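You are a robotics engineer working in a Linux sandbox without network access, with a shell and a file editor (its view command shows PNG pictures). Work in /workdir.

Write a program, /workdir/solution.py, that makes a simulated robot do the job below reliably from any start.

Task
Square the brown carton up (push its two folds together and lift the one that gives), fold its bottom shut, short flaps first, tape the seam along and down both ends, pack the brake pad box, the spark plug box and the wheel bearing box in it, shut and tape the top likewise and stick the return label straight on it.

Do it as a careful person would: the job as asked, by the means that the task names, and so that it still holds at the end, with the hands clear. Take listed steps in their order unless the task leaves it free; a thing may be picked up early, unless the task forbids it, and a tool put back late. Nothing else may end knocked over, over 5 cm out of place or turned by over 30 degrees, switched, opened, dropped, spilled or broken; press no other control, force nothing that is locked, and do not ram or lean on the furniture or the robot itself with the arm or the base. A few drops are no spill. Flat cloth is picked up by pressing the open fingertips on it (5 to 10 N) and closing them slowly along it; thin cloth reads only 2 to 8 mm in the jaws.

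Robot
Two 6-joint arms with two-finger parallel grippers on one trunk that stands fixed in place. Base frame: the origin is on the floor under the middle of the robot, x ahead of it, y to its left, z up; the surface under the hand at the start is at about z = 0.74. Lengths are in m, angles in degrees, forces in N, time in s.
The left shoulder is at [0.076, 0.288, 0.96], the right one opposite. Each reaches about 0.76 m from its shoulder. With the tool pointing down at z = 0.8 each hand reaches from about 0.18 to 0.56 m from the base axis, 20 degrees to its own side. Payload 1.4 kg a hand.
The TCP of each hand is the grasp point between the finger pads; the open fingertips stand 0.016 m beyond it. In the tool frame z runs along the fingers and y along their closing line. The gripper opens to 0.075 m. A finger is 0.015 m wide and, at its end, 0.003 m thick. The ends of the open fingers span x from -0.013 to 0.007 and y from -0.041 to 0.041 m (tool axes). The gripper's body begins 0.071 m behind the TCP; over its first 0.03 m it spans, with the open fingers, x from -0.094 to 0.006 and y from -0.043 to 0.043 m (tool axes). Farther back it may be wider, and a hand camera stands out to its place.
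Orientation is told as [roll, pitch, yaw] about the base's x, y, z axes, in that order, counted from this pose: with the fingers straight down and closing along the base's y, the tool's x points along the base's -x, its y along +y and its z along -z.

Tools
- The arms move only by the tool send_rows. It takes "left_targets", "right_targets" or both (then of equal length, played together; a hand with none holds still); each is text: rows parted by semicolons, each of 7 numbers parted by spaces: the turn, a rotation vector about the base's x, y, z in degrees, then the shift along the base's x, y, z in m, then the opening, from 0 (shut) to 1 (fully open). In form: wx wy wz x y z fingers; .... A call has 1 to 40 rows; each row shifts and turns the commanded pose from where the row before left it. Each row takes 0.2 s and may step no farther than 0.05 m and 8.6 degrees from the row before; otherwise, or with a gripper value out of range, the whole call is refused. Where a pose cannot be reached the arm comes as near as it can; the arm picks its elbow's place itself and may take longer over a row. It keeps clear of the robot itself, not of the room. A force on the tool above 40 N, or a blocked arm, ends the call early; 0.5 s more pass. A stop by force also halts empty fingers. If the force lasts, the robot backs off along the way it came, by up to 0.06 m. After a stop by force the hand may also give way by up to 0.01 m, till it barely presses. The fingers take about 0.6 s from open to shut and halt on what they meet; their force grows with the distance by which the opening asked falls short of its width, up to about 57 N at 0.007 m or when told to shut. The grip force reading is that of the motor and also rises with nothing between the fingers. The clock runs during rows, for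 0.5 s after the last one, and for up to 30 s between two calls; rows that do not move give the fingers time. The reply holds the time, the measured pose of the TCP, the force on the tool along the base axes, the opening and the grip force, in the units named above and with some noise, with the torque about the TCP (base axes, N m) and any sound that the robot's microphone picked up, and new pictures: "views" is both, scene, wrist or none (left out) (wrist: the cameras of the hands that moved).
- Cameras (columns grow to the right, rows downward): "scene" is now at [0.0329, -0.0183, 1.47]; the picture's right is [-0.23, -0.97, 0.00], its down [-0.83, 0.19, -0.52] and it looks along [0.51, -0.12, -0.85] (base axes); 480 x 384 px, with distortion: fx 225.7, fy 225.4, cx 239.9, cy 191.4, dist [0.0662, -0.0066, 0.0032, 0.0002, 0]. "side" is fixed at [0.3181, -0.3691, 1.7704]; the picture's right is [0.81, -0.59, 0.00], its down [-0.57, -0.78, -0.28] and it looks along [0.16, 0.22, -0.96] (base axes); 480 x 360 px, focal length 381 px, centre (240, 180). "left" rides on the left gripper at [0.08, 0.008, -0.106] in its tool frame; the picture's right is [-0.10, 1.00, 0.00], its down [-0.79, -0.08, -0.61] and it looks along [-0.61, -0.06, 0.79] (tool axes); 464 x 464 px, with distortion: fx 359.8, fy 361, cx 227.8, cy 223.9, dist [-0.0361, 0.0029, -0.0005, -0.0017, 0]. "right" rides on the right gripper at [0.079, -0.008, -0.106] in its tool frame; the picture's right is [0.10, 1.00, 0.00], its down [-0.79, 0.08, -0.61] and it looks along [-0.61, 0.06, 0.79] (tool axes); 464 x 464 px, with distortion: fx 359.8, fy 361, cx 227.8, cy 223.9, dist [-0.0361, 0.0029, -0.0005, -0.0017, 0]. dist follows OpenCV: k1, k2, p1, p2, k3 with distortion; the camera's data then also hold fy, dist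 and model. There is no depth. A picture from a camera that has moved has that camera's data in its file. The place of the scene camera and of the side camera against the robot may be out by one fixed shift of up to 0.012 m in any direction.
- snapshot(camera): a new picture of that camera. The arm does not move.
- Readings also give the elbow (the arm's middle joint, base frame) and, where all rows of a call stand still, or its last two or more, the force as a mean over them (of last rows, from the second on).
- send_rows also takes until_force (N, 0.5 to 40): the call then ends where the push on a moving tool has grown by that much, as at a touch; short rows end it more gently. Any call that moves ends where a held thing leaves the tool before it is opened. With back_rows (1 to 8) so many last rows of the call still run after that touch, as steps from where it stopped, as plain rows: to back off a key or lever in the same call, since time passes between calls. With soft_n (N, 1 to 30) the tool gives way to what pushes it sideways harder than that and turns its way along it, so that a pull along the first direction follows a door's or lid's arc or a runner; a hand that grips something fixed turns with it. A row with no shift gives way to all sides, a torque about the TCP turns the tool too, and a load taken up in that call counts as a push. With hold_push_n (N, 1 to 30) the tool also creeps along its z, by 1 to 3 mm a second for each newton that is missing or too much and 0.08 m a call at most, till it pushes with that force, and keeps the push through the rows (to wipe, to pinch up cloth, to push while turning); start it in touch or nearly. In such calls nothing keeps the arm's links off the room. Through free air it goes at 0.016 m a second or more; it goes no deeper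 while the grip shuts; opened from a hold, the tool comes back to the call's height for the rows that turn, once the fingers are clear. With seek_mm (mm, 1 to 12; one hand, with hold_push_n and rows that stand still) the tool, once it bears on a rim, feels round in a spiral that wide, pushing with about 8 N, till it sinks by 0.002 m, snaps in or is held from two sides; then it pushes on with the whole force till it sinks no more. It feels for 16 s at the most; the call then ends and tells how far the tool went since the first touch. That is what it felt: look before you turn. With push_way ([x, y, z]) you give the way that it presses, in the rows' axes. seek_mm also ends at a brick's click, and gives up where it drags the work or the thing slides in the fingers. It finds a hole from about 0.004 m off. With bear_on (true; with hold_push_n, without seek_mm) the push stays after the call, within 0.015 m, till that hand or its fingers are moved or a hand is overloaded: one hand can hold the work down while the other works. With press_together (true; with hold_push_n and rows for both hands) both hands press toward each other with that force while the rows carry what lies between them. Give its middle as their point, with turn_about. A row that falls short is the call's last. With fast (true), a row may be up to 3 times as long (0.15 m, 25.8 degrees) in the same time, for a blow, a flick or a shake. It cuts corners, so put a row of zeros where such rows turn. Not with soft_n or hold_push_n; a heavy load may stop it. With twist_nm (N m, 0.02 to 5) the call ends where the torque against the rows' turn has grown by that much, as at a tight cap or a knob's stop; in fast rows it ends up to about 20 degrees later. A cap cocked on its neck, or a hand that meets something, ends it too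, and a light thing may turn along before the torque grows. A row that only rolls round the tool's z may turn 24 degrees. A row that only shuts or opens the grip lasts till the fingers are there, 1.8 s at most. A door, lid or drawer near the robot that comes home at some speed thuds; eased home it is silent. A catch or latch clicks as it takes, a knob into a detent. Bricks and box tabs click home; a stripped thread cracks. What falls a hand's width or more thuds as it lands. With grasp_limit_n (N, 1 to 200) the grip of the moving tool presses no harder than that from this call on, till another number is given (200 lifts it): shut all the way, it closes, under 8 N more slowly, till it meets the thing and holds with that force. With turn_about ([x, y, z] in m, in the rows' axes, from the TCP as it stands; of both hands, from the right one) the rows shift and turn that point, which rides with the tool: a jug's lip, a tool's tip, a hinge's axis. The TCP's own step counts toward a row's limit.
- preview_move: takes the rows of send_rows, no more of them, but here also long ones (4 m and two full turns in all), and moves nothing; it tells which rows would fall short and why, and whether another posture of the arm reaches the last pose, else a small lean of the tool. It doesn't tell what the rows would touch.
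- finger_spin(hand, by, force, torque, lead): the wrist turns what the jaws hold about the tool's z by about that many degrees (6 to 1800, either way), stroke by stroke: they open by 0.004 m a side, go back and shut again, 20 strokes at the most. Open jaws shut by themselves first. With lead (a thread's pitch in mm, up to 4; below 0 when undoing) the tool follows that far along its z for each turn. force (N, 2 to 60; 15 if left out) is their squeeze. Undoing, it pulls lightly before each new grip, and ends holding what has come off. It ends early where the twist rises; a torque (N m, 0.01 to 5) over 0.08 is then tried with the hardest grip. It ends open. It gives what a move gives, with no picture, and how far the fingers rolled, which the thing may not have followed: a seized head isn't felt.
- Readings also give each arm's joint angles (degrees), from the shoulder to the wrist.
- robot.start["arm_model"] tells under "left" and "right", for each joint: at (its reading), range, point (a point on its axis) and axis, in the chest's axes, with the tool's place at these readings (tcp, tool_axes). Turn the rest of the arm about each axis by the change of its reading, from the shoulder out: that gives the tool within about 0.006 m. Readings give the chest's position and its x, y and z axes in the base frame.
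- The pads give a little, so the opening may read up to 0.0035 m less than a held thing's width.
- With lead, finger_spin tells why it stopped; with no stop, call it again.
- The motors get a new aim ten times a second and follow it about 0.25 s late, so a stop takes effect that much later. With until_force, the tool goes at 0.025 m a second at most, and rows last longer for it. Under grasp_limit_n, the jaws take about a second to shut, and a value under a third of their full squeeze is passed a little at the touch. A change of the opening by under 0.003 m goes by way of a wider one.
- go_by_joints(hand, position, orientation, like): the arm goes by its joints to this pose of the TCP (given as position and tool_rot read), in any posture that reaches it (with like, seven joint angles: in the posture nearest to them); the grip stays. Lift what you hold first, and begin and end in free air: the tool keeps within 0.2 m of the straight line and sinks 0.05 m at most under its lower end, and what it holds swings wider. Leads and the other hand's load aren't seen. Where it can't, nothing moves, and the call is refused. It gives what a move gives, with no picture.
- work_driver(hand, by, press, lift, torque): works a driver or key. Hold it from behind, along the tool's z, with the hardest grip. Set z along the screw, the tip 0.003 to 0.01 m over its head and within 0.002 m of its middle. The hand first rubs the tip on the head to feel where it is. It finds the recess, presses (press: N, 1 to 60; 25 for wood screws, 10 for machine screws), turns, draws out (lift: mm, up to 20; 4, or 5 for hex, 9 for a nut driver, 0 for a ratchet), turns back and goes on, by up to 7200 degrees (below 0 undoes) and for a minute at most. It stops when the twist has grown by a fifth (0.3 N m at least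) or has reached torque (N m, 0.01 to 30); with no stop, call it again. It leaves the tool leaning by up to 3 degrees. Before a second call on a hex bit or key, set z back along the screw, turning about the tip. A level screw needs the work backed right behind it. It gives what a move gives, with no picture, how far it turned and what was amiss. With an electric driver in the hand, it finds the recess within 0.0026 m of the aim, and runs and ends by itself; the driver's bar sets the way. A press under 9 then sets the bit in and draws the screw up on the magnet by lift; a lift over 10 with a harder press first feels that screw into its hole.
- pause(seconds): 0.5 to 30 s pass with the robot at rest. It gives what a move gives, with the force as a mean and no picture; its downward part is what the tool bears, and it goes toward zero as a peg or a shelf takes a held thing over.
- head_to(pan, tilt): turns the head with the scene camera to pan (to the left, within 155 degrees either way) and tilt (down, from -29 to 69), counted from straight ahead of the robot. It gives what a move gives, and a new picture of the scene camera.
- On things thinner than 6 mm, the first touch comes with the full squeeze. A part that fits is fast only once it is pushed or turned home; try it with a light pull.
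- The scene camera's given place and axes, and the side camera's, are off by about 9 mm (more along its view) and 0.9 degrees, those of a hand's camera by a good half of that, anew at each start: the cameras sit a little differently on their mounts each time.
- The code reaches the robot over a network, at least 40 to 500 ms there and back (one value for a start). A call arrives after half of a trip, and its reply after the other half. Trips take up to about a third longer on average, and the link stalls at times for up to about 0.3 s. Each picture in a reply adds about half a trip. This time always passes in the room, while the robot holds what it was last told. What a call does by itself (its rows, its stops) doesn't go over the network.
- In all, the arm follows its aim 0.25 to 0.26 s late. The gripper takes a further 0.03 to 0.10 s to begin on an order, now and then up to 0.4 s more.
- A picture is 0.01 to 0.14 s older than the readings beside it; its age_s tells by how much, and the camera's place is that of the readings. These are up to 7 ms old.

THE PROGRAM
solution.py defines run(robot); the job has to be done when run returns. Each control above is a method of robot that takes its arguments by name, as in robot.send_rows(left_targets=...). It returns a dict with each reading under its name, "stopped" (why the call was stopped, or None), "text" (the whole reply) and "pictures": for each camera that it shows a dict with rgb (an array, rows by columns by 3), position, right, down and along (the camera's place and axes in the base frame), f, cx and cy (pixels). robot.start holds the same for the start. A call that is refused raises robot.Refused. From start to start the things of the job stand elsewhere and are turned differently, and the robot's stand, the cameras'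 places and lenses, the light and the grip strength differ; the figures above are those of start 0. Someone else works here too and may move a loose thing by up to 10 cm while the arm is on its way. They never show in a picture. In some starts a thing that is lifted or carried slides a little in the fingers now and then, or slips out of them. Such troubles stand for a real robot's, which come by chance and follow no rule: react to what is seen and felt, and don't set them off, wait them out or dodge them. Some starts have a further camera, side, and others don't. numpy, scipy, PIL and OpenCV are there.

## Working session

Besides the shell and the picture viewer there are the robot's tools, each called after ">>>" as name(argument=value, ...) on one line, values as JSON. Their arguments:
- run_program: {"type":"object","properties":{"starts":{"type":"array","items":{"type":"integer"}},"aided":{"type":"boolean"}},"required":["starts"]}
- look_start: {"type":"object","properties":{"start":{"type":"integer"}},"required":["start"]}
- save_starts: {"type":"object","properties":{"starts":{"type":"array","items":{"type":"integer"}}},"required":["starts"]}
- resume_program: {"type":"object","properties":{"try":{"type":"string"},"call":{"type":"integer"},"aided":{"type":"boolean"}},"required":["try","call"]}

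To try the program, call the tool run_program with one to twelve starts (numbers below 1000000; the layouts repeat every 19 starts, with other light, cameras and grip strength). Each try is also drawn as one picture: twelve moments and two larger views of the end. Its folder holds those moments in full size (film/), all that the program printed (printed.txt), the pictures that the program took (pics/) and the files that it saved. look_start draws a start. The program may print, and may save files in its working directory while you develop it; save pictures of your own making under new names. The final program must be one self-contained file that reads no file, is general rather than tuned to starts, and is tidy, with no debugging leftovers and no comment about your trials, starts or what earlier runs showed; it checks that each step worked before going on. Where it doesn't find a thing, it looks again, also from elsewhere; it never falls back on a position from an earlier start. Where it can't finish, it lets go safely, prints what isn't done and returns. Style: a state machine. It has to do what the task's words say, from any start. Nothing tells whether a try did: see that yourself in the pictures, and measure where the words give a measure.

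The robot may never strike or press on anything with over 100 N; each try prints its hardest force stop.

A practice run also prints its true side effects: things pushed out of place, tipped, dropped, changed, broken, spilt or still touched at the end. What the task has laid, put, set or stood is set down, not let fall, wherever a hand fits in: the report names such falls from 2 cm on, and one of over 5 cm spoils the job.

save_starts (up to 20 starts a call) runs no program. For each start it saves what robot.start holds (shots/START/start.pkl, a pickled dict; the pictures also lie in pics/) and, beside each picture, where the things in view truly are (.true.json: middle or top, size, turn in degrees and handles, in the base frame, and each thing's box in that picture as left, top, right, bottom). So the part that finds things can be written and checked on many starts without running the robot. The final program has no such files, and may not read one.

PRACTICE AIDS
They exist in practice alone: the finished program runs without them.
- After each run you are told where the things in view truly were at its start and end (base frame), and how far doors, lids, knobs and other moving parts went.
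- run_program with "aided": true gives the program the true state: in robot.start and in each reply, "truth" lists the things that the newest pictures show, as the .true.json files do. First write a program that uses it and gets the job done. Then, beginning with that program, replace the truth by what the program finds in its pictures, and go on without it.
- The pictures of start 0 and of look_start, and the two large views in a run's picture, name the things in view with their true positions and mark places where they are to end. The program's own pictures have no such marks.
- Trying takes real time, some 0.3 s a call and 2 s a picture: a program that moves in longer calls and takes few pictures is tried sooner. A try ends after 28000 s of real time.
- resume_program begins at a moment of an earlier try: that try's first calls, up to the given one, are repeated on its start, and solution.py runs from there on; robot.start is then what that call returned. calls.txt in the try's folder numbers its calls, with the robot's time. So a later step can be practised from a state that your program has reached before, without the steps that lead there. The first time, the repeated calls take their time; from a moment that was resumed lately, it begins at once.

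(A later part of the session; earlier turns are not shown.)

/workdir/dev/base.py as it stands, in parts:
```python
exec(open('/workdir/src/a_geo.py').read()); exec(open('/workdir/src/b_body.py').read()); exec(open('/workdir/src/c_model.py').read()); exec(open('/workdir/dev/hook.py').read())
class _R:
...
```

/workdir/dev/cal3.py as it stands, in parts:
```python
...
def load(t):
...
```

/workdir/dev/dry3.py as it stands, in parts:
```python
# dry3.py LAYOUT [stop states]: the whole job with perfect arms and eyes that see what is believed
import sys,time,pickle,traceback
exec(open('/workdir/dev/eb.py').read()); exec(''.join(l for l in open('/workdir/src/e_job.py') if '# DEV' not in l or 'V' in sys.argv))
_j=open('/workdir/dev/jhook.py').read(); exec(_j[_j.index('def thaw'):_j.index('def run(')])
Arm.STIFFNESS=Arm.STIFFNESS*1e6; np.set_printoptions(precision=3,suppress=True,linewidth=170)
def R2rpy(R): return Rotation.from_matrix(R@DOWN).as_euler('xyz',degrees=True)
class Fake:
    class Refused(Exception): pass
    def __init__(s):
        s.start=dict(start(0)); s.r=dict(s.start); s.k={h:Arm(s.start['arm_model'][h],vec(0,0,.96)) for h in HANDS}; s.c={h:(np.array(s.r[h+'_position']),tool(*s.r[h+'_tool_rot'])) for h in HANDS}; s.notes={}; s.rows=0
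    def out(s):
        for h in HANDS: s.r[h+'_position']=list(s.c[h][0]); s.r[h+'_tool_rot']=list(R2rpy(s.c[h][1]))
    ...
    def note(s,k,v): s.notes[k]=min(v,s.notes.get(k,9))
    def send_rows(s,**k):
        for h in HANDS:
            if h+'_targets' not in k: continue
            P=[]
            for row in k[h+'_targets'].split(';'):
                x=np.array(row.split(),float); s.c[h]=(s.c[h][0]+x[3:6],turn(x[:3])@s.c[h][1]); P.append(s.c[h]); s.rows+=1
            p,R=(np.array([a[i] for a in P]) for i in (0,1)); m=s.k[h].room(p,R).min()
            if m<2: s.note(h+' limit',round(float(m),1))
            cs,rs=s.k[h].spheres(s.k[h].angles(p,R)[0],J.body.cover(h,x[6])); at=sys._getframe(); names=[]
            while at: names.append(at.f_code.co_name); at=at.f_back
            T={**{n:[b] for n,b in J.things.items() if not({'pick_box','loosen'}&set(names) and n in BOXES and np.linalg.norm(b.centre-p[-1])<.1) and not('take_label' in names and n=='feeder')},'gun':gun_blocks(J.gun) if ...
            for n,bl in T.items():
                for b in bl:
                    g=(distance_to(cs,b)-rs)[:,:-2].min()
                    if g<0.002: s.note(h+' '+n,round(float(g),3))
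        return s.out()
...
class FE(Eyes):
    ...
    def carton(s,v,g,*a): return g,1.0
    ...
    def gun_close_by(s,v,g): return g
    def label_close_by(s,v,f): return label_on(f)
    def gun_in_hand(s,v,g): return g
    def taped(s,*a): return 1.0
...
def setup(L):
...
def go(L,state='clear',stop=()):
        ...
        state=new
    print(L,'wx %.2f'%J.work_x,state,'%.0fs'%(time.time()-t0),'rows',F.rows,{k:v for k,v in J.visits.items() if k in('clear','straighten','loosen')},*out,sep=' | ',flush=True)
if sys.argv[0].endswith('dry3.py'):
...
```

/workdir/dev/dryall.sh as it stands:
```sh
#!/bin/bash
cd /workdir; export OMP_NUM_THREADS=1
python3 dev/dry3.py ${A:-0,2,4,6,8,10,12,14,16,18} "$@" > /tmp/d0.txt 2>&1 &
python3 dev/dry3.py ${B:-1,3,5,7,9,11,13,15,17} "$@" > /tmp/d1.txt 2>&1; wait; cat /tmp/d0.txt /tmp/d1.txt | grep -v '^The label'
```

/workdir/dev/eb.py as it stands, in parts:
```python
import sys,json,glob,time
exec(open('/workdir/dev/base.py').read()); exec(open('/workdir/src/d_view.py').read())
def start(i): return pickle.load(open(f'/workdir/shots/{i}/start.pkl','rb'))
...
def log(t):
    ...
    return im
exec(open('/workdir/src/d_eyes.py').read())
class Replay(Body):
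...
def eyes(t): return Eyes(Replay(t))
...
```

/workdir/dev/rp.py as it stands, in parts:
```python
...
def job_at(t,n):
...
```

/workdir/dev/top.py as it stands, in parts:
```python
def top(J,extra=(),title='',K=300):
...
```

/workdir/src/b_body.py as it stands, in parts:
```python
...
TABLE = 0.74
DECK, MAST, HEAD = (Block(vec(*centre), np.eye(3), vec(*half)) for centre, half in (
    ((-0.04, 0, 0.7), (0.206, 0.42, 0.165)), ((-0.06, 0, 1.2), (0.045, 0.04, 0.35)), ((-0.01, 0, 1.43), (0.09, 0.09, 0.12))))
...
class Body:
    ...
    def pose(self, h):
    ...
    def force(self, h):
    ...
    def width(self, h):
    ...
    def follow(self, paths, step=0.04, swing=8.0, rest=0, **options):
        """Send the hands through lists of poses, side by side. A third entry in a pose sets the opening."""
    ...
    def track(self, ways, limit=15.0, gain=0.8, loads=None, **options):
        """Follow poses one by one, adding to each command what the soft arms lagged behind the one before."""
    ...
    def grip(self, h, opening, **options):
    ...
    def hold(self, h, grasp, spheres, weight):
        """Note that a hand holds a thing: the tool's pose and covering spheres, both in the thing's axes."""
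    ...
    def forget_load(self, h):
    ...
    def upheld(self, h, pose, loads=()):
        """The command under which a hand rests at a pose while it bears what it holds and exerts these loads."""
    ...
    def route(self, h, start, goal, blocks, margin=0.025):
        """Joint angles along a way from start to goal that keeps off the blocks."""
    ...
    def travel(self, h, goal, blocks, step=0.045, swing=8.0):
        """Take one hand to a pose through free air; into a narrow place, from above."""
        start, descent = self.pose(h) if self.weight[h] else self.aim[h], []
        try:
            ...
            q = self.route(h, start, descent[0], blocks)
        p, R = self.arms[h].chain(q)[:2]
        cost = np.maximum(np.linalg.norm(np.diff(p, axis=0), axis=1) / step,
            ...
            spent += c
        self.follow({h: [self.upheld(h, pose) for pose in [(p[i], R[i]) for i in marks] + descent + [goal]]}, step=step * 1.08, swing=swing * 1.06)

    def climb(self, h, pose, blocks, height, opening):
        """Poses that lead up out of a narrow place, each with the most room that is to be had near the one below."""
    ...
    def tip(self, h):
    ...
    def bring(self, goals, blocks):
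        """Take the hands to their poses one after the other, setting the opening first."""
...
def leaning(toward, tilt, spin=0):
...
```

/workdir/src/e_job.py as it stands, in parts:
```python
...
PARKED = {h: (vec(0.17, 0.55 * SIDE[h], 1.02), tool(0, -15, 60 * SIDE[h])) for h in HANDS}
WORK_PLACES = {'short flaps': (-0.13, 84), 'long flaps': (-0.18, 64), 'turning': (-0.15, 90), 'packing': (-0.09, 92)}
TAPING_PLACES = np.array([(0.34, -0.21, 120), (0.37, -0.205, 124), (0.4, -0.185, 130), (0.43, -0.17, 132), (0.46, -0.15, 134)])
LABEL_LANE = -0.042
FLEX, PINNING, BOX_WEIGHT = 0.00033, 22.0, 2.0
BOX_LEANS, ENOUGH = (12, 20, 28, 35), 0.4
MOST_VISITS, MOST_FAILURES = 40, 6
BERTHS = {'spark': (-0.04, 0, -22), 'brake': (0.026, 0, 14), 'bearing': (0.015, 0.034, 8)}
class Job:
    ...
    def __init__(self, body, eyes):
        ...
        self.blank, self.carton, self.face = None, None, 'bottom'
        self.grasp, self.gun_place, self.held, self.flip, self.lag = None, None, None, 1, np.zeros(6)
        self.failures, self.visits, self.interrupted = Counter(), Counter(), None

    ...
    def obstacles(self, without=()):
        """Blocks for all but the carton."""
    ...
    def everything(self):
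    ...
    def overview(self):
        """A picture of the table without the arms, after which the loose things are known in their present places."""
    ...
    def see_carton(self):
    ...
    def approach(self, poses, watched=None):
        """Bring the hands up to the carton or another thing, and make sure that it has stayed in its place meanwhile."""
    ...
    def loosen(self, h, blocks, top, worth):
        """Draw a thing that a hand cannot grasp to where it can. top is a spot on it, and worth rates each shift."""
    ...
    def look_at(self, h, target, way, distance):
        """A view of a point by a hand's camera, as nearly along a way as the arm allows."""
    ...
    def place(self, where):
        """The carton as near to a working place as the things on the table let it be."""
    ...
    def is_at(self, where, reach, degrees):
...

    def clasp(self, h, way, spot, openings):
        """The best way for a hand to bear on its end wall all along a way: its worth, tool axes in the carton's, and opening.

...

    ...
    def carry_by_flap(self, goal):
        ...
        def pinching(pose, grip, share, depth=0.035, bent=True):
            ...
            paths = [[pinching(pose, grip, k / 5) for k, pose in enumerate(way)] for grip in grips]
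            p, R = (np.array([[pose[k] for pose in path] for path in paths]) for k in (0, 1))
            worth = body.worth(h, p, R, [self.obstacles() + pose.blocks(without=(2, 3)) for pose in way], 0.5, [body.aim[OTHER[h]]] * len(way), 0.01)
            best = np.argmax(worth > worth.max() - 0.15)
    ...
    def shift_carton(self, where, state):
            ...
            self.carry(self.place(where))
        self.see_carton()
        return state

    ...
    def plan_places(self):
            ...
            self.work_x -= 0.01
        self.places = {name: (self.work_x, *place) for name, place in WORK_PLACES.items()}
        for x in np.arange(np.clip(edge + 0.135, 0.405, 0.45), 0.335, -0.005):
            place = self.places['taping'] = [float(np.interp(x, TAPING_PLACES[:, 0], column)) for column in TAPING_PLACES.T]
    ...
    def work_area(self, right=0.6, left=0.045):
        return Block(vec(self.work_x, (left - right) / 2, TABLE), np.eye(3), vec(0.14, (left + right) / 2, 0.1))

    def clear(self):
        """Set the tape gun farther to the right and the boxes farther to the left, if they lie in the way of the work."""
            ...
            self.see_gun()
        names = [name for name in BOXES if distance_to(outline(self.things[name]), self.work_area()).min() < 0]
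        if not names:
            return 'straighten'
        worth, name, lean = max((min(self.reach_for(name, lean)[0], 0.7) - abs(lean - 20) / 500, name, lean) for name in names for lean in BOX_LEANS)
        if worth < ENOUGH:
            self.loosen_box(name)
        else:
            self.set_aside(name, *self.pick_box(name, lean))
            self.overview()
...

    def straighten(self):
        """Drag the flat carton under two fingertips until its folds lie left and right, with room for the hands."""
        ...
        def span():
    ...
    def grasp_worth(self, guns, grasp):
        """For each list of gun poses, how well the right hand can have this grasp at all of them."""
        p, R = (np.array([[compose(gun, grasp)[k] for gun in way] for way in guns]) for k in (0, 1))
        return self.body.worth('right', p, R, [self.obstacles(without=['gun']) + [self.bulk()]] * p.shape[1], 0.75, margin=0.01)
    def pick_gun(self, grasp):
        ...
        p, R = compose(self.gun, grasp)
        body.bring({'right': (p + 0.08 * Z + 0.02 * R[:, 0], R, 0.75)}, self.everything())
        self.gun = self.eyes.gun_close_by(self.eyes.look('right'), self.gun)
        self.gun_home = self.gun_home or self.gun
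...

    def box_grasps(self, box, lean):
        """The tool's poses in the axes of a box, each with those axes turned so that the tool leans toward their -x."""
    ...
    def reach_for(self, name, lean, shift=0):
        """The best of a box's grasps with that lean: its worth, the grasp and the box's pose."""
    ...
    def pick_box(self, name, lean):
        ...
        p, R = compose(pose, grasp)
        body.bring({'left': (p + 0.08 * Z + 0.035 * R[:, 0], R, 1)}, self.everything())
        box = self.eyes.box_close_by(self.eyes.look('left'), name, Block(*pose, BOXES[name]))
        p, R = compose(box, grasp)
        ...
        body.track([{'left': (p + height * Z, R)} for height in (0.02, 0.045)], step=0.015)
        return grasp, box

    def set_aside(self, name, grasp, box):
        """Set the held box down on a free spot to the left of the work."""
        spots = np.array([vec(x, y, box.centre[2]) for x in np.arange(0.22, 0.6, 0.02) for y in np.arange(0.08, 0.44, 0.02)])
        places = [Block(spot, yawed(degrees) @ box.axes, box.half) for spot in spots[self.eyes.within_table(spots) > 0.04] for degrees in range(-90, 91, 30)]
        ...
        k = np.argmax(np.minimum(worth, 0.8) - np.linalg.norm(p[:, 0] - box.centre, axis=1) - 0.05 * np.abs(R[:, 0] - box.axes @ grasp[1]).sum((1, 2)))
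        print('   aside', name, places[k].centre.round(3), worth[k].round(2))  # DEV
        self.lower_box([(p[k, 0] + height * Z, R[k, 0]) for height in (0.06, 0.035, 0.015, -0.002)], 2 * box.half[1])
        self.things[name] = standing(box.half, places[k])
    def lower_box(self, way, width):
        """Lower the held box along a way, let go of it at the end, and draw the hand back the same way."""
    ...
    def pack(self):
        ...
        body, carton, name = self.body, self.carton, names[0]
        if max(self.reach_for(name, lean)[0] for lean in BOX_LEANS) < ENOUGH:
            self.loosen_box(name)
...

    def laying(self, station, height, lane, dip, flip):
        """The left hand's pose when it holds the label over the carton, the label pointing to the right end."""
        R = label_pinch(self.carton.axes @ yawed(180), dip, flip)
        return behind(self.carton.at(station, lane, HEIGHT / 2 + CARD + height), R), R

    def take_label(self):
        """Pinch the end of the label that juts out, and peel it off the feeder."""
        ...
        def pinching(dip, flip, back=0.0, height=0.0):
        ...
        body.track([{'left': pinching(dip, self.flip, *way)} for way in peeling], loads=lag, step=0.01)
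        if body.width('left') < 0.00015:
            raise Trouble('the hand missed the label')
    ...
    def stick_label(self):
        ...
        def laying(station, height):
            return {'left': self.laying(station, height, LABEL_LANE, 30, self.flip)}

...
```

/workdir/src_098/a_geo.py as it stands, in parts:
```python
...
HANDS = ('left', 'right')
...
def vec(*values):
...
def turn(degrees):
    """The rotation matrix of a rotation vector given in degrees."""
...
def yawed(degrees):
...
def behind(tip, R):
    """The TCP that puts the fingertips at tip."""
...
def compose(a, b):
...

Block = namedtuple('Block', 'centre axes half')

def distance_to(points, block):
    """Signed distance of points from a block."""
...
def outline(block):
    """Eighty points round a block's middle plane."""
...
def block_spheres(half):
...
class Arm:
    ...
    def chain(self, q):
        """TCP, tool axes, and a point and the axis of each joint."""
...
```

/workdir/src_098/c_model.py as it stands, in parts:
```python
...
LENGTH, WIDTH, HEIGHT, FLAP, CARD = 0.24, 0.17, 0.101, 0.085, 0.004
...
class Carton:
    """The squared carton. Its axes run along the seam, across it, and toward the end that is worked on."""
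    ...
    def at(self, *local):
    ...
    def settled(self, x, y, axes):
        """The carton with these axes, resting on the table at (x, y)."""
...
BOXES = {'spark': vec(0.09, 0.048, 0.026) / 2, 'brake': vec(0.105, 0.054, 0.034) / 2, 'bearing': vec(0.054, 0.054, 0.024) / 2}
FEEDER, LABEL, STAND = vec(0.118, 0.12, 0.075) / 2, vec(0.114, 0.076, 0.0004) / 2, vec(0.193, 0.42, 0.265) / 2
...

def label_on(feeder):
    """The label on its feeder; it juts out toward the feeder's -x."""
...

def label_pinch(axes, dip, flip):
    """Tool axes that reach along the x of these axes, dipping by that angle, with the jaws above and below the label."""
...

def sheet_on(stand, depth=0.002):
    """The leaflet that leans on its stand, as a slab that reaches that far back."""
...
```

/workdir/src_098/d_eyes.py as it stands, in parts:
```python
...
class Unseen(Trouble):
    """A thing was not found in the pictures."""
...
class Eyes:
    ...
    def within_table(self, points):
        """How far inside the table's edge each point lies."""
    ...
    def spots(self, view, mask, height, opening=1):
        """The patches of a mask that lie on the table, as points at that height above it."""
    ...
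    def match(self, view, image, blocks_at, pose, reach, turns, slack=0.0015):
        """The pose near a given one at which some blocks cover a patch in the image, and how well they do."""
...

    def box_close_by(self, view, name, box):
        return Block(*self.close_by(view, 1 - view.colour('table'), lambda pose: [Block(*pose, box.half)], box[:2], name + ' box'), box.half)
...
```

```bash
cd /workdir && cat > dev/sub.py <<'E'
J='/workdir/src/e_job.py'; B='/workdir/src/b_body.py'; M='/workdir/src/c_model.py'; E='/workdir/src/d_eyes.py'; V='/workdir/src/d_view.py'; G='/workdir/src/a_geo.py'
def sub(f,a,b):
    s=open(f).read(); assert s.count(a)==1,(f,a,s.count(a)); open(f,'w').write(s.replace(a,b))
def cut(f,a,b,new):
    "replace from the start of a up to (not including) b"
    s=open(f).read(); assert s.count(a)==1,(f,a,s.count(a)); i=s.index(a); j=s.index(b,i+1); open(f,'w').write(s[:i]+new+s[j:])
E
python3 - <<'E'
exec(open('/workdir/dev/sub.py').read())
cut(B,'''        """Take one hand to a pose through free air; into''','''        p, R = self.arms[h].chain(q)[:2]''','''        """Take one hand to a pose through free air; out of a narrow place and into one, by way of the air above it."""
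        ascent, descent = [self.pose(h) if self.weight[h] else self.aim[h]], [goal[:2]]
        try:
            q = self.route(h, ascent[0], descent[0], blocks)
        except NoWay:
            ascent, descent = (self.climb(h, end, blocks, min(end[0][2] + 0.07, TABLE + 0.24), None) for end in ascent + descent)
            q = self.route(h, ascent[-1], descent[-1], blocks)
''')
sub(B,'''        self.follow({h: [self.upheld(h, pose) for pose in [(p[i], R[i]) for i in marks] + descent + [goal]]}, step=step * 1.08, swing=swing * 1.06)''',
'''        way = ascent[1:] + [(p[i], R[i]) for i in marks] + descent[:0:-1] + [goal]
        self.follow({h: [self.upheld(h, pose) for pose in way]}, step=step * 1.08, swing=swing * 1.06)''')
sub(J,"BOX_LEANS, ENOUGH = (12, 20, 28, 35), 0.4\n","PACKING_LEAN, BOX_LEANS, ENOUGH = 32, (20, 10, 32, 0, 42, -10, -20, -32), 0.4\n")
sub(J,"'packing': (-0.09, 92)","'packing': (-0.085, 92)")
sub(J,"        self.places = {name: (self.work_x, *place) for name, place in WORK_PLACES.items()}\n",
"        self.places = {name: (max(self.work_x - 0.03, 0.38) if name == 'packing' else self.work_x, *place) for name, place in WORK_PLACES.items()}\n")
cut(J,"        names = [name for name in BOXES if distance_to(outline","    def straighten",'''        names = [name for name in BOXES if distance_to(outline(self.things[name]), self.work_area()).min() < 0]
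        names = names or [name for name in BOXES if self.reach_for(name, [PACKING_LEAN], [self.work_area(left=0.02)])[0] < ENOUGH]
        if not names or self.visits['clear'] > 8:
            return 'straighten'
        self.free_box(max(names, key=lambda name: self.reach_for(name, BOX_LEANS)[0]))
        return 'clear'

''')
sub(J,"vec(0.14, (left + right) / 2, 0.1))","vec(0.14, (left + right) / 2, 0.19))")
cut(J,"    def box_grasps(","        body.bring({'left': (p + 0.08 * Z + 0.035","""    def reach_for(self, name, leans, more=(), shift=0):
        \"\"\"The best of a box's grasps with these leans: its worth, the tool's pose in the box's axes, and the box with those axes.\"\"\"
        box, blocks = self.things[name], [block for block in self.everything() if block is not self.things[name]]
        ways = [(box_grasp(box, lean), turned) for lean in leans for turned in turnings(box)]
        p, R = (np.array([[compose((box.centre + shift + height * Z, box.axes), grasp)[k] for height in (0, 0.07)] for grasp, box in ways]) for k in (0, 1))
        worth = self.body.worth('left', p, R, [[*blocks, *more]] * 2, 1.0, margin=0.008)
        return worth.max(), *ways[np.argmax(worth > worth.max() - 0.1)]

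    def free_box(self, name):
        \"\"\"Take a box to where it is out of the way and easy to take again. One that cannot be grasped is first drawn free.\"\"\"
        box, (worth, *way) = self.things[name], self.reach_for(name, BOX_LEANS)
        if worth < ENOUGH:
            self.loosen('left', [box], box.centre + box.half[2] * Z, lambda shift: self.reach_for(name, BOX_LEANS, shift=shift)[0])
        else:
            self.pick_box(name, *way)
            self.set_aside(*self.held)
        self.things[name] = self.eyes.box(self.overview(), name)

    def pick_box(self, name, grasp, box):
        \"\"\"Take a box with the left hand, looking again from close by.\"\"\"
        body = self.body
        p, R = compose(box, grasp)
""")
sub(J,"name, Block(*pose, BOXES[name]))","name, box)")
sub(J,"        return grasp, box\n\n    def set_aside","\n    def set_aside")
cut(J,"        spots = np.array([vec(x, y, box.centre[2]) for x in np.arange(0.22","        print('   aside'","""        spots = np.array([vec(x, y, box.centre[2]) for x in np.arange(0.24, 0.62, 0.02) for y in np.arange(0.08, 0.48, 0.02)])
        places = [Block(spot, yawed(degrees) @ box.axes, box.half) for spot in spots[self.eyes.within_table(spots) > 0.04] for degrees in range(-90, 91, 30)]
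        blocks, outlines = self.everything() + [self.work_area(left=0.02)], np.array([outline(place)[::2] for place in places])
        room = np.min([distance_to(outlines, block).min(1) for block in blocks], axis=0)
        room = np.minimum(room, [self.eyes.within_table(points[::9]).min() + 0.045 for points in outlines])
        places, room = zip(*sorted(zip(places, room), key=lambda option: -option[1])[:600])

        def worth_of(grasp, half_turn):
            p, R = (np.array([[compose((place.centre + 0.004 * Z, place.axes @ yawed(half_turn)), grasp)[k]] for place in places]) for k in (0, 1))
            return self.body.worth('left', p, R, [blocks], 1.0, margin=0.012), p, R

        worth, p, R = worth_of(grasp, 0)
        again = np.maximum(*(worth_of(box_grasp(box, PACKING_LEAN), half_turn)[0] for half_turn in (0, 180)))
        worth = np.min([worth, again, np.array(room) / 0.07, 0 * worth + 0.9], axis=0)
        k = np.argmax(worth - 0.7 * np.linalg.norm(p[:, 0] - box.centre, axis=1) - 0.03 * np.abs(R[:, 0] - box.axes @ grasp[1]).sum((1, 2)))
""")
cut(J,"        if max(self.reach_for(name, lean)[0] for lean in BOX_LEANS) < ENOUGH:","        self.see_carton()\n        return 'pack'","""        worth, grasp, box = self.reach_for(name, [PACKING_LEAN])
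        if worth < ENOUGH - 0.02 * self.visits['pack']:
            self.free_box(name)
            return 'pack'
        lane, floor, tilt = BERTHS[name]
        axes, opening = carton.axes @ turn(tilt * X), (2 * box.half[1] + 0.008) / 0.075
        berths = [compose((carton.at(station, lane, 0.008 - HEIGHT / 2 + floor + np.abs(axes[2]) @ box.half), axes), grasp) for station in (-0.025, -0.035, -0.045, -0.055)]
        worth = body.worth('left', *(np.array([[pose[k]] for pose in berths]) for k in (0, 1)), [self.everything()], opening, margin=0.008)
        print('   pack', name, np.round(worth, 2))  # DEV
        self.pick_box(name, grasp, box)
        self.lower_box(body.climb('left', berths[np.argmax(worth)], self.everything(), TABLE + 0.235, opening)[::-1], 2 * box.half[1])
""")
sub(M,'''def label_on(feeder):''','''def turnings(box):
    """A box with each of the axes whose y the jaws can span."""
    quarter = Block(box.centre, box.axes @ yawed(90), box.half[[1, 0, 2]])
    return [block._replace(axes=block.axes @ yawed(angle)) for block in (box, quarter) if block.half[1] < 0.03 for angle in (0, 180)]


def box_grasp(box, lean):
    """The tool's pose in a box's axes; it leans toward their -x."""
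    R = leaning(180, lean)
    return behind((0.008 - box.half[2]) * Z, R), R


def label_on(feeder):''')
cut(M,"def label_pinch(","def sheet_on",'''def label_pinch(axes, dip, skew, flip):
    """Tool axes with the jaws above and below a label that runs along the x of these axes and dips by that angle."""
    return axes @ turn(dip * Y) @ yawed(skew) @ np.column_stack([flip * Y, flip * Z, X])


''')
sub(J,'''    def laying(self, station, height, lane, dip, flip):''','''    def laying(self, station, height, pinch):''')
sub(J,'''yawed(180), dip, flip)
        return behind(self.carton.at(station, lane, HEIGHT''','''yawed(180), 30, *pinch[1:])
        return behind(self.carton.at(station, LABEL_LANE, HEIGHT''')
cut(J,"    def take_label(self):","        if body.width('left') < 0.00015:",'''    def pinching(self, label, pinch, back=0.0, height=0.0):
        R = label_pinch(label.axes, *pinch)
        return behind(label.centre + label.axes @ vec(0.017 - LABEL[0] - back, 0, height - 0.002), R), R

    def best_pinch(self, label, blocks):
        """The worth of the best way to pinch the label and lay it on the carton, and its dip, skew and flip."""
        pinches = [(dip, skew, flip) for dip in (30, 35, 40, 45) for skew in (0, -10, 10, -20, 20, -30, 30, -40, 40) for flip in (1, -1)]
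        ways = [[self.pinching(label, pinch, back) for back in (0, 0.05)] + [self.laying(station, 0.02, pinch) for station in (0.04, 0.1)] for pinch in pinches]
        worth = self.body.worth('left', *(np.array([[pose[k] for pose in way] for way in ways]) for k in (0, 1)),
                                [blocks] * 2 + [self.everything()] * 2, 0.35, margin=0.008)
        return max((min(value, 0.7) - (pinch[0] - 30 + abs(pinch[1])) / 200, pinch) for value, pinch in zip(worth, pinches))

    def take_label(self):
        """Pinch the end of the label that juts out, and peel it off the feeder."""
        body, feeder = self.body, self.things['feeder']
        x, y, toward = self.places['taping']
        beside = self.carton.settled(x, y, yawed(toward)).blocks()
        cramped = self.best_pinch(label_on(feeder), self.obstacles() + beside)[0] < self.best_pinch(label_on(feeder), self.obstacles())[0] - 0.11
        self.places.setdefault('labelling', (x, y - 0.07 * cramped, toward))
        if not self.is_at('labelling', 0.04, 20):
            return self.shift_carton('labelling', 'take_label')
        label = self.eyes.label_close_by(self.look_at('left', label_on(feeder).centre, 0.4 * feeder.axes[:, 0] - Z, 0.22), feeder)
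        worth, self.pinch = self.best_pinch(label, self.everything())
        self.pinch = globals().get('PINCH', self.pinch)  # DEV
        print('   label', self.pinch, round(worth, 2), cramped, label.centre - label_on(feeder).centre)  # DEV
        self.approach({'left': (*self.pinching(label, self.pinch, 0.055), 0.35)}, [feeder._replace(half=0.85 * FEEDER)])
        lag = body.track([{'left': self.pinching(label, self.pinch, back)} for back in (0.045, 0.04, 0.03, 0.015, 0, 0)], step=0.015)
        body.grip('left', 0, grasp_limit_n=200, rest=2)
        peeling = ((0.005, 0.005), (0.012, 0.015), (0.025, 0.03), (0.04, 0.05), (0.06, 0.08), (0.07, 0.11))
        body.track([{'left': self.pinching(label, self.pinch, *way)} for way in peeling], loads=lag, step=0.01)
''')
sub(J,"self.laying(station, height, LABEL_LANE, 30, self.flip)","self.laying(station, height, self.pinch)")
sub(J,"self.held, self.flip, self.lag = None, None, None, 1, np.zeros(6)","self.held, self.pinch, self.lag = None, None, None, None, np.zeros(6)")
sub('/workdir/dev/dry3.py',"s.note(h+' '+n,round(float(g),3))","s.note(h+' '+n+'@'+[x for x in names[1:] if x not in('call','follow','track','bring','approach','<listcomp>')][0],round(float(g),3))")
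sub('/workdir/dev/dry3.py',"'deck':[DECK,MAST,HEAD]}","'deck':[DECK,MAST,HEAD],'carton':J.carton.blocks() if J.carton and {'take_label','pick_box','pick_gun','put_gun','look_at'}&set(names) else []}")
sub('/workdir/dev/dry3.py',"    def label_close_by(s,v,f): return label_on(f)","    def label_close_by(s,v,f): return label_on(f)\n    def match(s,*a): raise Unseen('dry')")
E
python3 -c "
exec(open('/workdir/dev/eb.py').read())
z=vec(math.cos(.5),0,-math.sin(.5)); print(np.column_stack([Y,np.cross(z,Y),z])-label_pinch(np.eye(3),math.degrees(.5),0,1))"; time dev/dryall.sh
```

```text
[[ 0.  0.  0.]
 [ 0. -0.  0.]
 [ 0.  0.  0.]]
0 | wx 0.39 | done | 35s | rows | 3910 | {'clear': 9, 'straighten': 2} | clear {'left bearing@lower_box': -0.004, 'left bearing@grip': -0.004} | clear {'left bearing@lower_box': -0.004, 'left bearing@grip': -0.004} | clear {'left bearing@lower_box': -0.004, 'left bearing@grip': -0.004} | clear {'left bearing@lower_box': -0.004, 'left bearing@grip': -0.004} | clear {'left bearing@lower_box': -0.004, 'left bearing@grip': -0.004} | clear {'left bearing@lower_box': -0.004, 'left bearing@grip': -0.004} | clear {'left bearing@lower_box': -0.004, 'left bearing@grip': -0.004} | clear {'left bearing@lower_box': -0.004, 'left bearing@grip': -0.004}
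2 | wx 0.39 | pack | 27s | rows | 2730 | {'clear': 9, 'straighten': 1} | clear {'left brake@lower_box': 0.001, 'left bearing@lower_box': -0.005, 'left brake@grip': 0.001, 'left bearing@grip': -0.005} | clear {'left brake@lower_box': 0.001, 'left bearing@lower_box': -0.005, 'left brake@grip': 0.001, 'left bearing@grip': -0.005} | clear {'left brake@lower_box': 0.001, 'left bearing@lower_box': -0.005, 'left brake@grip': 0.001, 'left bearing@grip': -0.005} | clear {'left brake@lower_box': 0.001, 'left bearing@lower_box': -0.005, 'left brake@grip': 0.001, 'left bearing@grip': -0.005} | clear {'left brake@lower_box': 0.001, 'left bearing@lower_box': -0.005, 'left brake@grip': 0.001, 'left bearing@grip': -0.005} | clear {'left brake@lower_box': 0.001, 'left bearing@lower_box': -0.005, 'left brake@grip': 0.001, 'left bearing@grip': -0.005} | clear {'left brake@lower_box': 0.001, 'left bearing@lower_box': -0.005, 'left brake@grip': 0.001, 'left bearing@grip': -0.005} | clear {'left brake@lower_box': 0.001, 'left bearing@lower_box': -0.005, 'left brake@grip': 0.001, 'left bearing@grip': -0.005} | pack {'left brake@lower_box': 0.001, 'left bearing@lower_box': -0.005, 'left brake@grip': 0.001, 'left bearing@grip': -0.005} | pack {'left brake@lower_box': 0.001, 'left bearing@lower_box': -0.005, 'left brake@grip': 0.001, 'left bearing@grip': -0.005} | pack {'left brake@lower_box': 0.001, 'left bearing@lower_box': -0.005, 'left brake@grip': 0.001, 'left bearing@grip': -0.005} | pack {'left brake@lower_box': 0.001, 'left bearing@lower_box': -0.005, 'left brake@grip': 0.001, 'left bearing@grip': -0.005} | pack {'left brake@lower_box': 0.001, 'left bearing@lower_box': -0.005, 'left brake@grip': 0.001, 'left bearing@grip': -0.005} | pack {'left brake@lower_box': 0.001, 'left bearing@lower_box':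 -0.005, 'left brake@grip': 0.001, 'left bearing@grip': -0.005} | pack {'left brake@lower_box': 0.001, 'left bearing@lower_box': -0.005, 'left brake@grip': 0.001, 'left bearing@grip': -0.005} | pack {'left brake@lower_box': 0.001, 'left bearing@lower_box': -0.005, 'left brake@grip': 0.001, 'left bearing@grip': -0.005} | pack {'left brake@lower_box': 0.001, 'left bearing@lower_box': -0.005, 'left brake@grip': 0.001, 'left bearing@grip': -0.005} | pack {'left brake@lower_box': 0.001, 'left bearing@lower_box': -0.005, 'left brake@grip': 0.001, 'left bearing@grip': -0.005} | pack {'left brake@lower_box': 0.001, 'left bearing@lower_box': -0.005, 'left brake@grip': 0.001, 'left bearing@grip': -0.005} | pack {'left brake@lower_box': 0.001, 'left bearing@lower_box': -0.005, 'left brake@grip': 0.001, 'left bearing@grip': -0.005} | LOOP pack
4 | wx 0.39 | done | 38s | rows | 3999 | {'clear': 9, 'loosen': 3, 'straighten': 2} | clear {'left feeder@lower_box': -0.012, 'left feeder@grip': -0.014} | clear {'left feeder@grip': -0.016, 'left feeder@lower_box': -0.002}
6 | wx 0.39 | pack | 19s | rows | 2475 | {'clear': 2, 'straighten': 1} | LOOP pack
8 | wx 0.39 | done | 29s | rows | 3453 | {'clear': 1, 'straighten': 2}
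10 | wx 0.39 | done | 36s | rows | 4264 | {'clear': 9, 'straighten': 2, 'loosen': 1}
12 | wx 0.39 | pack | 29s | rows | 3281 | {'clear': 9, 'straighten': 2} | LOOP pack
14 | wx 0.39 | done | 34s | rows | 3454 | {'clear': 1, 'straighten': 2}
16 | wx 0.39 | done | 39s | rows | 3688 | {'clear': 3, 'loosen': 1, 'straighten': 2}
18 | wx 0.43 | pack | 27s | rows | 2992 | {'clear': 9, 'loosen': 2, 'straighten': 1} | clear {'left feeder@grip': -0.002} | clear {'left bearing@lower_box': -0.001, 'left bearing@grip': -0.001} | clear {'left bearing@lower_box': -0.001, 'left bearing@grip': -0.001} | clear {'left bearing@lower_box': -0.001, 'left bearing@grip': -0.001} | clear {'left bearing@lower_box': -0.001, 'left bearing@grip': -0.001} | pack {'left bearing@lower_box': -0.001, 'left bearing@grip': -0.001} | pack {'left bearing@lower_box': -0.001, 'left bearing@grip': -0.001} | pack {'left bearing@lower_box': -0.001, 'left bearing@grip': -0.001} | pack {'left bearing@lower_box': -0.001, 'left bearing@grip': -0.001} | pack {'left bearing@lower_box': -0.001, 'left bearing@grip': -0.001} | pack {'left bearing@lower_box': -0.001, 'left bearing@grip': -0.001} | pack {'left bearing@lower_box': -0.001, 'left bearing@grip': -0.001} | pack {'left bearing@lower_box': -0.001, 'left bearing@grip': -0.001} | pack {'left bearing@lower_box': -0.001, 'left bearing@grip': -0.001} | pack {'left bearing@lower_box': -0.001, 'left bearing@grip': -0.001} | pack {'left bearing@lower_box': -0.001, 'left bearing@grip': -0.001} | pack {'left bearing@lower_box': -0.001, 'left bearing@grip': -0.001} | LOOP pack
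1 | wx 0.39 | done | 38s | rows | 4040 | {'clear': 9, 'straighten': 1}
3 | wx 0.39 | done | 29s | rows | 3566 | {'clear': 2, 'straighten': 2, 'loosen': 1}
5 | wx 0.39 | done | 34s | rows | 4062 | {'clear': 9, 'loosen': 1, 'straighten': 2} | stand_up {'left deck@travel': 0.002, 'left deck@carry_by_flap': 0.002}
7 | wx 0.39 | pack | 25s | rows | 3260 | {'clear': 9, 'straighten': 4} | clear {'left spark@lower_box': -0.003, 'left spark@grip': -0.003} | clear {'left brake@pick_box': -0.002, 'left brake@lower_box': -0.002, 'left brake@grip': -0.002} | clear {'left brake@pick_box': -0.002, 'left brake@lower_box': -0.002, 'left brake@grip': -0.002} | clear {'left brake@pick_box': -0.002, 'left brake@lower_box': -0.002, 'left brake@grip': -0.002} | clear {'left brake@pick_box': -0.002, 'left brake@lower_box': -0.002, 'left brake@grip': -0.002} | clear {'left brake@pick_box': -0.002, 'left brake@lower_box': -0.002, 'left brake@grip': -0.002} | clear {'left brake@pick_box': -0.002, 'left brake@lower_box': -0.002, 'left brake@grip': -0.002} | pack {'left carton@travel': -0.005, 'left carton@pick_box': -0.002, 'left brake@pick_box': -0.002, 'left brake@lower_box': -0.002, 'left brake@grip': -0.002} | pack {'left carton@travel': -0.005, 'left carton@pick_box': -0.002, 'left brake@pick_box': -0.002, 'left brake@lower_box': -0.002, 'left brake@grip': -0.002} | pack {'left carton@travel': -0.005, 'left carton@pick_box': -0.002, 'left brake@pick_box': -0.002, 'left brake@lower_box': -0.002, 'left brake@grip': -0.002} | pack {'left carton@travel': -0.005, 'left carton@pick_box': -0.002, 'left brake@pick_box': -0.002, 'left brake@lower_box': -0.002, 'left brake@grip': -0.002} | pack {'left carton@travel': -0.005, 'left carton@pick_box': -0.002, 'left brake@pick_box': -0.002, 'left brake@lower_box':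 -0.002, 'left brake@grip': -0.002} | pack {'left carton@travel': -0.005, 'left carton@pick_box': -0.002, 'left brake@pick_box': -0.002, 'left brake@lower_box': -0.002, 'left brake@grip': -0.002} | pack {'left carton@travel': -0.005, 'left carton@pick_box': -0.002, 'left brake@pick_box': -0.002, 'left brake@lower_box': -0.002, 'left brake@grip': -0.002} | pack {'left carton@travel': -0.005, 'left carton@pick_box': -0.002, 'left brake@pick_box': -0.002, 'left brake@lower_box': -0.002, 'left brake@grip': -0.002} | pack {'left carton@travel': -0.005, 'left carton@pick_box': -0.002, 'left brake@pick_box': -0.002, 'left brake@lower_box': -0.002, 'left brake@grip': -0.002} | pack {'left carton@travel': -0.005, 'left carton@pick_box': -0.002, 'left brake@pick_box': -0.002, 'left brake@lower_box': -0.002, 'left brake@grip': -0.002} | pack {'left carton@travel': -0.005, 'left carton@pick_box': -0.002, 'left brake@pick_box': -0.002, 'left brake@lower_box': -0.002, 'left brake@grip': -0.002} | pack {'left carton@travel': -0.005, 'left carton@pick_box': -0.002, 'left brake@pick_box': -0.002, 'left brake@lower_box': -0.002, 'left brake@grip': -0.002} | LOOP pack
9 | wx 0.39 | done | 24s | rows | 3437 | {'clear': 1, 'straighten': 2}
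11 | wx 0.39 | done | 32s | rows | 3469 | {'clear': 3, 'straighten': 1} | clear {'left deck@travel': -0.022, 'left deck@pick_box': -0.028} | square {'left feeder@shift': 0.001} | pack {'left deck@travel': -0.009} | take_gun {'left deck@carry': -0.001}
13 | wx 0.43 | done | 37s | rows | 4426 | {'clear': 9, 'straighten': 2, 'loosen': 1}
15 | wx 0.39 | done | 37s | rows | 3689 | {'clear': 5, 'loosen': 1, 'straighten': 2}
17 | wx 0.43 | done | 32s | rows | 3525 | {'clear': 1, 'straighten': 2} | pack {'left carton@travel': -0.0} | pack {'left carton@travel': -0.007, 'left carton@pick_box': -0.001} | pack {'left carton@travel': -0.001}
real	5m13.250s
user	9m19.791s
sys	0m27.440s
```

```bash
cd /workdir && python3 - <<'E'
exec(open('/workdir/dev/sub.py').read())
sub(J,"        spots = np.array([vec(x, y, box.centre[2]) for x in np.arange(0.24","        self.body.forget_load('left')\n        spots = np.array([vec(x, y, box.centre[2]) for x in np.arange(0.24")
sub(J,"        self.lower_box([(p[k, 0] + height * Z, R[k, 0]) for height in (0.06, 0.035, 0.015, -0.002)]","        self.body.hold('left', grasp, block_spheres(box.half), BOX_WEIGHT)\n        self.lower_box([(p[k, 0] + height * Z, R[k, 0]) for height in (0.06, 0.035, 0.015, -0.002)]")
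sub(J,"compose((place.centre + 0.004 * Z, place.axes @ yawed(half_turn)), grasp)","compose((place.centre, place.axes @ yawed(half_turn)), grasp)")
sub(J,"[blocks], 1.0, margin=0.012), p, R","[blocks], 1.0, margin=0.008), p, R")
D='/workdir/dev/dry3.py'
sub(D,"*out,sep","*list(dict.fromkeys(out))[:6],sep")
sub(D,"if x not in('call',","if x not in('call','grip','travel','shift',")
open('/workdir/dev/dpack.py','w').write('''import sys
exec(open('/workdir/dev/dry3.py').read()); exec(open('/workdir/dev/top.py').read())
ims=[]
for L in map(int,sys.argv[1].split(',')):
    J=setup(L); ims.append(top(J,title=str(L),K=200))
    go(L,stop=['straighten']); ims.append(top(J,K=200))
    J.carton=Carton(0*Z,np.eye(3),legs=False); J.face='top'; J.carton=J.place('packing'); J.visits.clear(); 
    go(L,'pack',stop=['fold_short']); J.visits['pack']>4 and print('   packs',J.visits['pack'])
pickle.dump(ims,open('/tmp/im%s.pkl'%sys.argv[2],'wb'))
''')
open('/workdir/dev/dpack.sh','w').write('''cd /workdir; export OMP_NUM_THREADS=1
python3 dev/dpack.py ${A:-0,2,4,6,8,10,12,14,16,18} 0 $1 > /tmp/d0.txt 2>&1 &
python3 dev/dpack.py ${B:-1,3,5,7,9,11,13,15,17} 1 $1 > /tmp/d1.txt 2>&1; wait; cat /tmp/d0.txt /tmp/d1.txt | grep -v -e miss -e 'fold_short.*{}$' | cut -c1-260
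python3 -c "
import pickle,cv2,numpy as np
I=sum([pickle.load(open('/tmp/im%d.pkl'%i,'rb')) for i in (0,1)],[]); I+=[I[0]*0]*(-len(I)%6)
cv2.imwrite('v/a.png',np.vstack([np.hstack(I[i:i+6]) for i in range(0,len(I),6)])[:,:,::-1])"
''')
E
time bash dev/dpack.sh
```

```text
0 | wx 0.39 | straighten | 1s | rows | 159 | {'clear': 3}
0 | wx 0.39 | fold_short | 4s | rows | 462 | {} | pack {'left deck@pick_box': -0.013}
2 | wx 0.39 | straighten | 1s | rows | 91 | {'clear': 2}
2 | wx 0.39 | fold_short | 4s | rows | 390 | {} | pack {'left deck@pick_box': -0.009}
4 | wx 0.39 | straighten | 4s | rows | 382 | {'clear': 6, 'loosen': 3}
4 | wx 0.39 | fold_short | 4s | rows | 687 | {} | pack {'left deck@pick_box': 0.0}
6 | wx 0.39 | straighten | 1s | rows | 138 | {'clear': 2}
8 | wx 0.39 | straighten | 0s | rows | 78 | {'clear': 1}
10 | wx 0.39 | straighten | 1s | rows | 175 | {'clear': 3}
12 | wx 0.39 | straighten | 1s | rows | 164 | {'clear': 2}
14 | wx 0.39 | straighten | 0s | rows | 73 | {'clear': 1}
16 | wx 0.39 | straighten | 1s | rows | 180 | {'clear': 3, 'loosen': 1}
18 | wx 0.43 | straighten | 1s | rows | 203 | {'clear': 3, 'loosen': 1}
1 | wx 0.39 | straighten | 1s | rows | 147 | {'clear': 2}
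3 | wx 0.39 | straighten | 0s | rows | 84 | {'clear': 2}
5 | wx 0.39 | straighten | 1s | rows | 202 | {'clear': 3, 'loosen': 1}
5 | wx 0.39 | fold_short | 4s | rows | 513 | {} | pack {'left deck@pick_box': -0.01}
7 | wx 0.39 | straighten | 1s | rows | 200 | {'clear': 3}
7 | wx 0.39 | fold_short | 5s | rows | 559 | {} | pack {'left carton@pick_box': -0.002}
   packs 5
9 | wx 0.39 | straighten | 0s | rows | 76 | {'clear': 1}
11 | wx 0.39 | straighten | 2s | rows | 205 | {'clear': 3} | clear {'left deck@pick_box': -0.028}
11 | wx 0.39 | fold_short | 4s | rows | 506 | {} | pack {'left deck@pick_box': -0.006} | pack {'left deck@pick_box': -0.009}
13 | wx 0.43 | straighten | 2s | rows | 300 | {'clear': 4, 'loosen': 1}
15 | wx 0.39 | straighten | 3s | rows | 336 | {'clear': 5, 'loosen': 1}
17 | wx 0.43 | straighten | 0s | rows | 76 | {'clear': 1}
17 | wx 0.43 | fold_short | 5s | rows | 443 | {} | pack {'left carton@pick_box': -0.0} | pack {'left carton@pick_box': -0.001}
   packs 5
real	1m4.704s
user	1m45.025s
sys	0m3.470s
```

```bash
cd /workdir && python3 - <<'E'
exec(open('/workdir/dev/sub.py').read())
sub(J,"        body.bring({'left': (p + 0.08 * Z + 0.035 * R[:, 0], R, 1)}, self.everything())\n","        self.hover('left', [(p + 0.08 * Z + offset * R[:, 0], R) for offset in (0.035, 0.018, 0)], 1)\n")
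sub(J,"        body.bring({'right': (p + 0.08 * Z + 0.02 * R[:, 0], R, 0.75)}, self.everything())\n","        self.hover('right', [(p + 0.08 * Z + offset * R[:, 0], R) for offset in (0.02, 0)], 0.75)\n")
sub(J,"    def clasp(self, h,",'''    def hover(self, h, poses, opening):
        """Bring a hand to the first of these poses that leaves about the most room."""
        worth = self.body.worth(h, *stacked([[pose] for pose in poses]), [self.everything()], opening, margin=0.01)
        self.body.bring({h: (*poses[np.argmax(worth > worth.max() - 0.1)], opening)}, self.everything())

    def clasp(self, h,''')
sub(G,"Block = namedtuple(",'''def stacked(ways):
    """The positions and the axes of lists of poses, as two arrays."""
    return tuple(np.array([[pose[k] for pose in way] for way in ways]) for k in (0, 1))


Block = namedtuple(''')
sub(J,"            p, R = (np.array([[pose[k] for pose in path] for path in paths]) for k in (0, 1))\n            worth = body.worth(h, p, R, [self.obstacles() + pose.blocks(without=(2, 3))","            worth = body.worth(h, *stacked(paths), [self.obstacles() + pose.blocks(without=(2, 3))")
sub(J,"p, R = (np.array([[compose(gun, grasp)[k] for gun in way] for way in guns]) for k in (0, 1))","p, R = stacked([[compose(gun, grasp) for gun in way] for way in guns])")
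sub(J,"p, R = (np.array([[compose((box.centre + shift + height * Z, box.axes), grasp)[k] for height in (0, 0.07)] for grasp, box in ways]) for k in (0, 1))","p, R = stacked([[compose((box.centre + shift + height * Z, box.axes), grasp) for height in (0, 0.07)] for grasp, box in ways])")
sub(J,"p, R = (np.array([[compose((place.centre, place.axes @ yawed(half_turn)), grasp)[k]] for place in places]) for k in (0, 1))","p, R = stacked([[compose((place.centre, place.axes @ yawed(half_turn)), grasp)] for place in places])")
sub(J,"*(np.array([[pose[k]] for pose in berths]) for k in (0, 1))","*stacked([[pose] for pose in berths])")
sub(J,"""*(np.array([[pose[k] for pose in way] for way in ways]) for k in (0, 1)),
                                [blocks]""","*stacked(ways), [blocks]")
E
cat runs/098_start16/printed.txt | cut -c1-220 | tail -22; python3 dev/rl.py 098_start16 131 162 | cut -c1-200; ls runs/098_start1/*.png | tail -30 | tr '\n' ' '
```

```text
## 42 clear
## 42 straighten
## 42 square
Trouble in square: a fingertip slid over its fold ['run:2183', 'step:2070', 'square:1593'].
## 48 recover
## 56 straighten
   drag [ 0.29 -0.14] 0 -> [ 0.38 -0.21] 0 0.015
## 65 square
## 81 stand_up
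   pinch ('left', 3, 30, 0.02, 18) 0.82
   K 94 [ 448 -115] 98 [0 1 0 3] | true [ 367 -122] -82 rw 83
## 94 fold_short
   pinch ('left', 2, 30, 0.02, 0) 1.0
   K 107 [ 394 -121] 84 [ 1  0 -4  2] | true [ 315 -107] -95 rw 83
   K 119 [ 392 -113] 85 [91 95 -1 -1] | true [ 312 -107] -95 rbf 93
## 119 fold_long
   clasp 1.4 [(array([-0.91, -0.  , -0.42]), 0.65), (array([ 0.91, -0.  , -0.42]), 0.65)] [0. 0. 0.]
   K 131 [ 394 -178] 65 [92 96  0 -1] | true [ 322 -143] -116 rbf 93
Trouble in fold_long: a long flap does not go down ['step:2070', 'fold_long:1700', 'fold:1688'].
## 161 recover
   K 169 [ 359 -163] 59 [92 95 61 10] | true [ 291 -118] -123 rbf 93 bbf 8 fbf 53 bw 90
## 169 fold_long
runs/098_start1/c321_right.png runs/098_start1/c332_right.png runs/098_start1/c343_right.png runs/098_start1/c363_right.png runs/098_start1/c368_scene.png runs/098_start1/c369_scene.png runs/098_start1/c371_left.png runs/098_start1/c373_right.png runs/098_start1/c376_scene.png runs/098_start1/c378_right.png runs/098_start1/c388_scene.png runs/098_start1/c390_right.png runs/098_start1/c407_right.png runs/098_start1/c418_right.png runs/098_start1/c429_right.png runs/098_start1/c442_right.png runs/098_start1/c450_scene.png runs/098_start1/c451_scene.png runs/098_start1/c452_scene.png runs/098_start1/c454_left.png runs/098_start1/c456_right.png runs/098_start1/c459_scene.png runs/098_start1/c468_scene.png runs/098_start1/c469_scene.png runs/098_start1/c471_right.png runs/098_start1/c481_scene.png runs/098_start1/c483_right.png runs/098_start1/c511_right.png runs/098_start1/c519_scene.png runs/098_start1/film.png Traceback (most recent call last):
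  File "/workdir/dev/rl.py", line 7, in <module>
    B.reading=e['r']; g=compose(B.pose('right'),invert(J.grasp)); tx=e['r']['text']
                                                ~~~~~~^^^^^^^^^
  File "<string>", line 66, in invert
TypeError: 'NoneType' object is not subscriptable
```

```bash
cd /workdir && cat > dev/tl.py <<'E'
# tl.py TRY a b : fingertips in the carton's frame (mm), forces, and leads
import sys
exec(open('/workdir/dev/rp.py').read())
t,a,b=sys.argv[1],int(sys.argv[2]),int(sys.argv[3]); J,E=job_at(t,a); B=E.body; K=J.carton; L=log(t)
I=lambda v:' '.join('%4d'%round(x) for x in v)
for n in range(a,b+1):
    if n not in L: continue
    e=L[n]; B.reading=e['r']; o=[]
    if e['name']!='send_rows': print(n,e['name']); continue
    for h in HANDS:
        c,ax=(K.at(0,0,HEIGHT/2),K.axes) if K else (0*Z,np.eye(3))
        o.append('%s %s F %s'%(h[0],I(1e3*ax.T@(B.tip(h)-c)),I(ax.T@B.force(h))))
    T={x['name']:x for x in e['r'].get('truth') or []}
    print(n,' | '.join(o),(e['r']['stopped'] or '')[:40],' '.join(re.findall(r'heard:(.*)',e['r']['text'])))
E
python3 dev/tl.py 098_start16 131 162; python3 dev/mont.py 3 1 runs/098_start1/c285_right.png runs/098_start1/c373_right.png runs/098_start1/c371_left.png
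```

```text
131 snapshot
132 l  570  506   74 F    2   -1    1 | r -160  -80   33 F    1    2   -1  
133 l  -19  125   60 F    2    2   -2 | r -159  -82   35 F    0    3    0  
134 snapshot
135 l  -19  124   61 F    3    1   -2 | r -144  -84   35 F    0   -1    0  
136 l  -19  124   61 F    2    1   -1 | r -116  -83   31 F   -2   -2   -1  
137 l  -21   96   70 F    2    2   -1 | r  -89  -55  -17 F   -1   -2    1  
138 l  -27   71   64 F    3    8   -1 | r  -87  -51  -17 F   -3   -7    1  
139 l  -28   53   56 F    2    7    2 | r  -87  -51  -17 F   -2   -5    2  
140 l  -29   37   43 F    1    5    4 | r  -87  -52  -17 F   -1   -4    0  
141 l  -30   28   28 F    1    2    5 | r  -88  -53  -17 F    1   -2    1  
142 l  -31   23   14 F   -1    0    6 | r  -87  -54  -17 F    0   -2    2  
143 l  -29   24    0 F   -1   -1    6 | r  -88  -57  -17 F    1   -1    2  
144 l  -29   25   -2 F    0    0    6 | r  -86  -75   -5 F    0    2    0  
145 l  -29   25   -2 F   -2    1    9 | r -160  -81   37 F    1    1    0  
146 l  -29   24   -2 F   -2    0    8 | r  -18 -123   71 F   -1    4   -2  
147 l  -29   24   -2 F   -1    0    9 | r  -19 -101   63 F    1   -3    1  
148 l  -26   26   -1 F    1    6    6 | r  -18  -71   58 F    0   -7    2  
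149 l  -27   27   -2 F    0    5    9 | r  -19  -63   55 F    0   -7    5  
150 l  -26   28   -2 F    1    5   10 | r  -19  -63   48 F    0   -9    6  
151 l  -26   29   -2 F    0    4    9 | r  -20  -60   42 F    0  -10    6  
152 l  -25   30   -2 F    0    5    8 | r  -22  -57   32 F    0   -9    6  
153 l  -25   32   -3 F    0    5    8 | r  -24  -53   23 F    0   -9   10  
154 l  -26   32   -3 F    0    3    8 | r  -24  -52   22 F   -1   -6   14  
155 l  -26   32   -3 F    0    2    9 | r  -25  -51   21 F   -1   -5   18  
156 l  -26   32   -3 F   -1    2    8 | r  -24  -51   21 F   -2   -6   17  
157 l  -26   32   -3 F   -1    3    9 | r  -24  -52   21 F   -1   -5   17  
158 l  -26   32   -3 F   -1    2   10 | r  -24  -52   21 F   -2   -6   18  
159 l  -26   32   -3 F   -1    2    9 | r  -24  -51   21 F   -1   -6   17  
160 l  -26   32   -3 F   -1    4   10 | r  -24  -52   21 F   -1   -5   17  
161 l  -26   32   -3 F    0    3   10 | r  -24  -52   21 F   -1   -5   17  
162 l  -27   30    3 F    1    3    1 | r  -22  -58   26 F   -1   -2    1  Traceback (most recent call last):
  File "/workdir/dev/mont.py", line 11, in <module>
    m=Image.open(f).convert('RGB')
      ~~~~~~~~~~^^^
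    fp = builtins.open(filename, "rb")
FileNotFoundError: [Errno 2] No such file or directory: 'runs/098_start1/c285_right.png'
```

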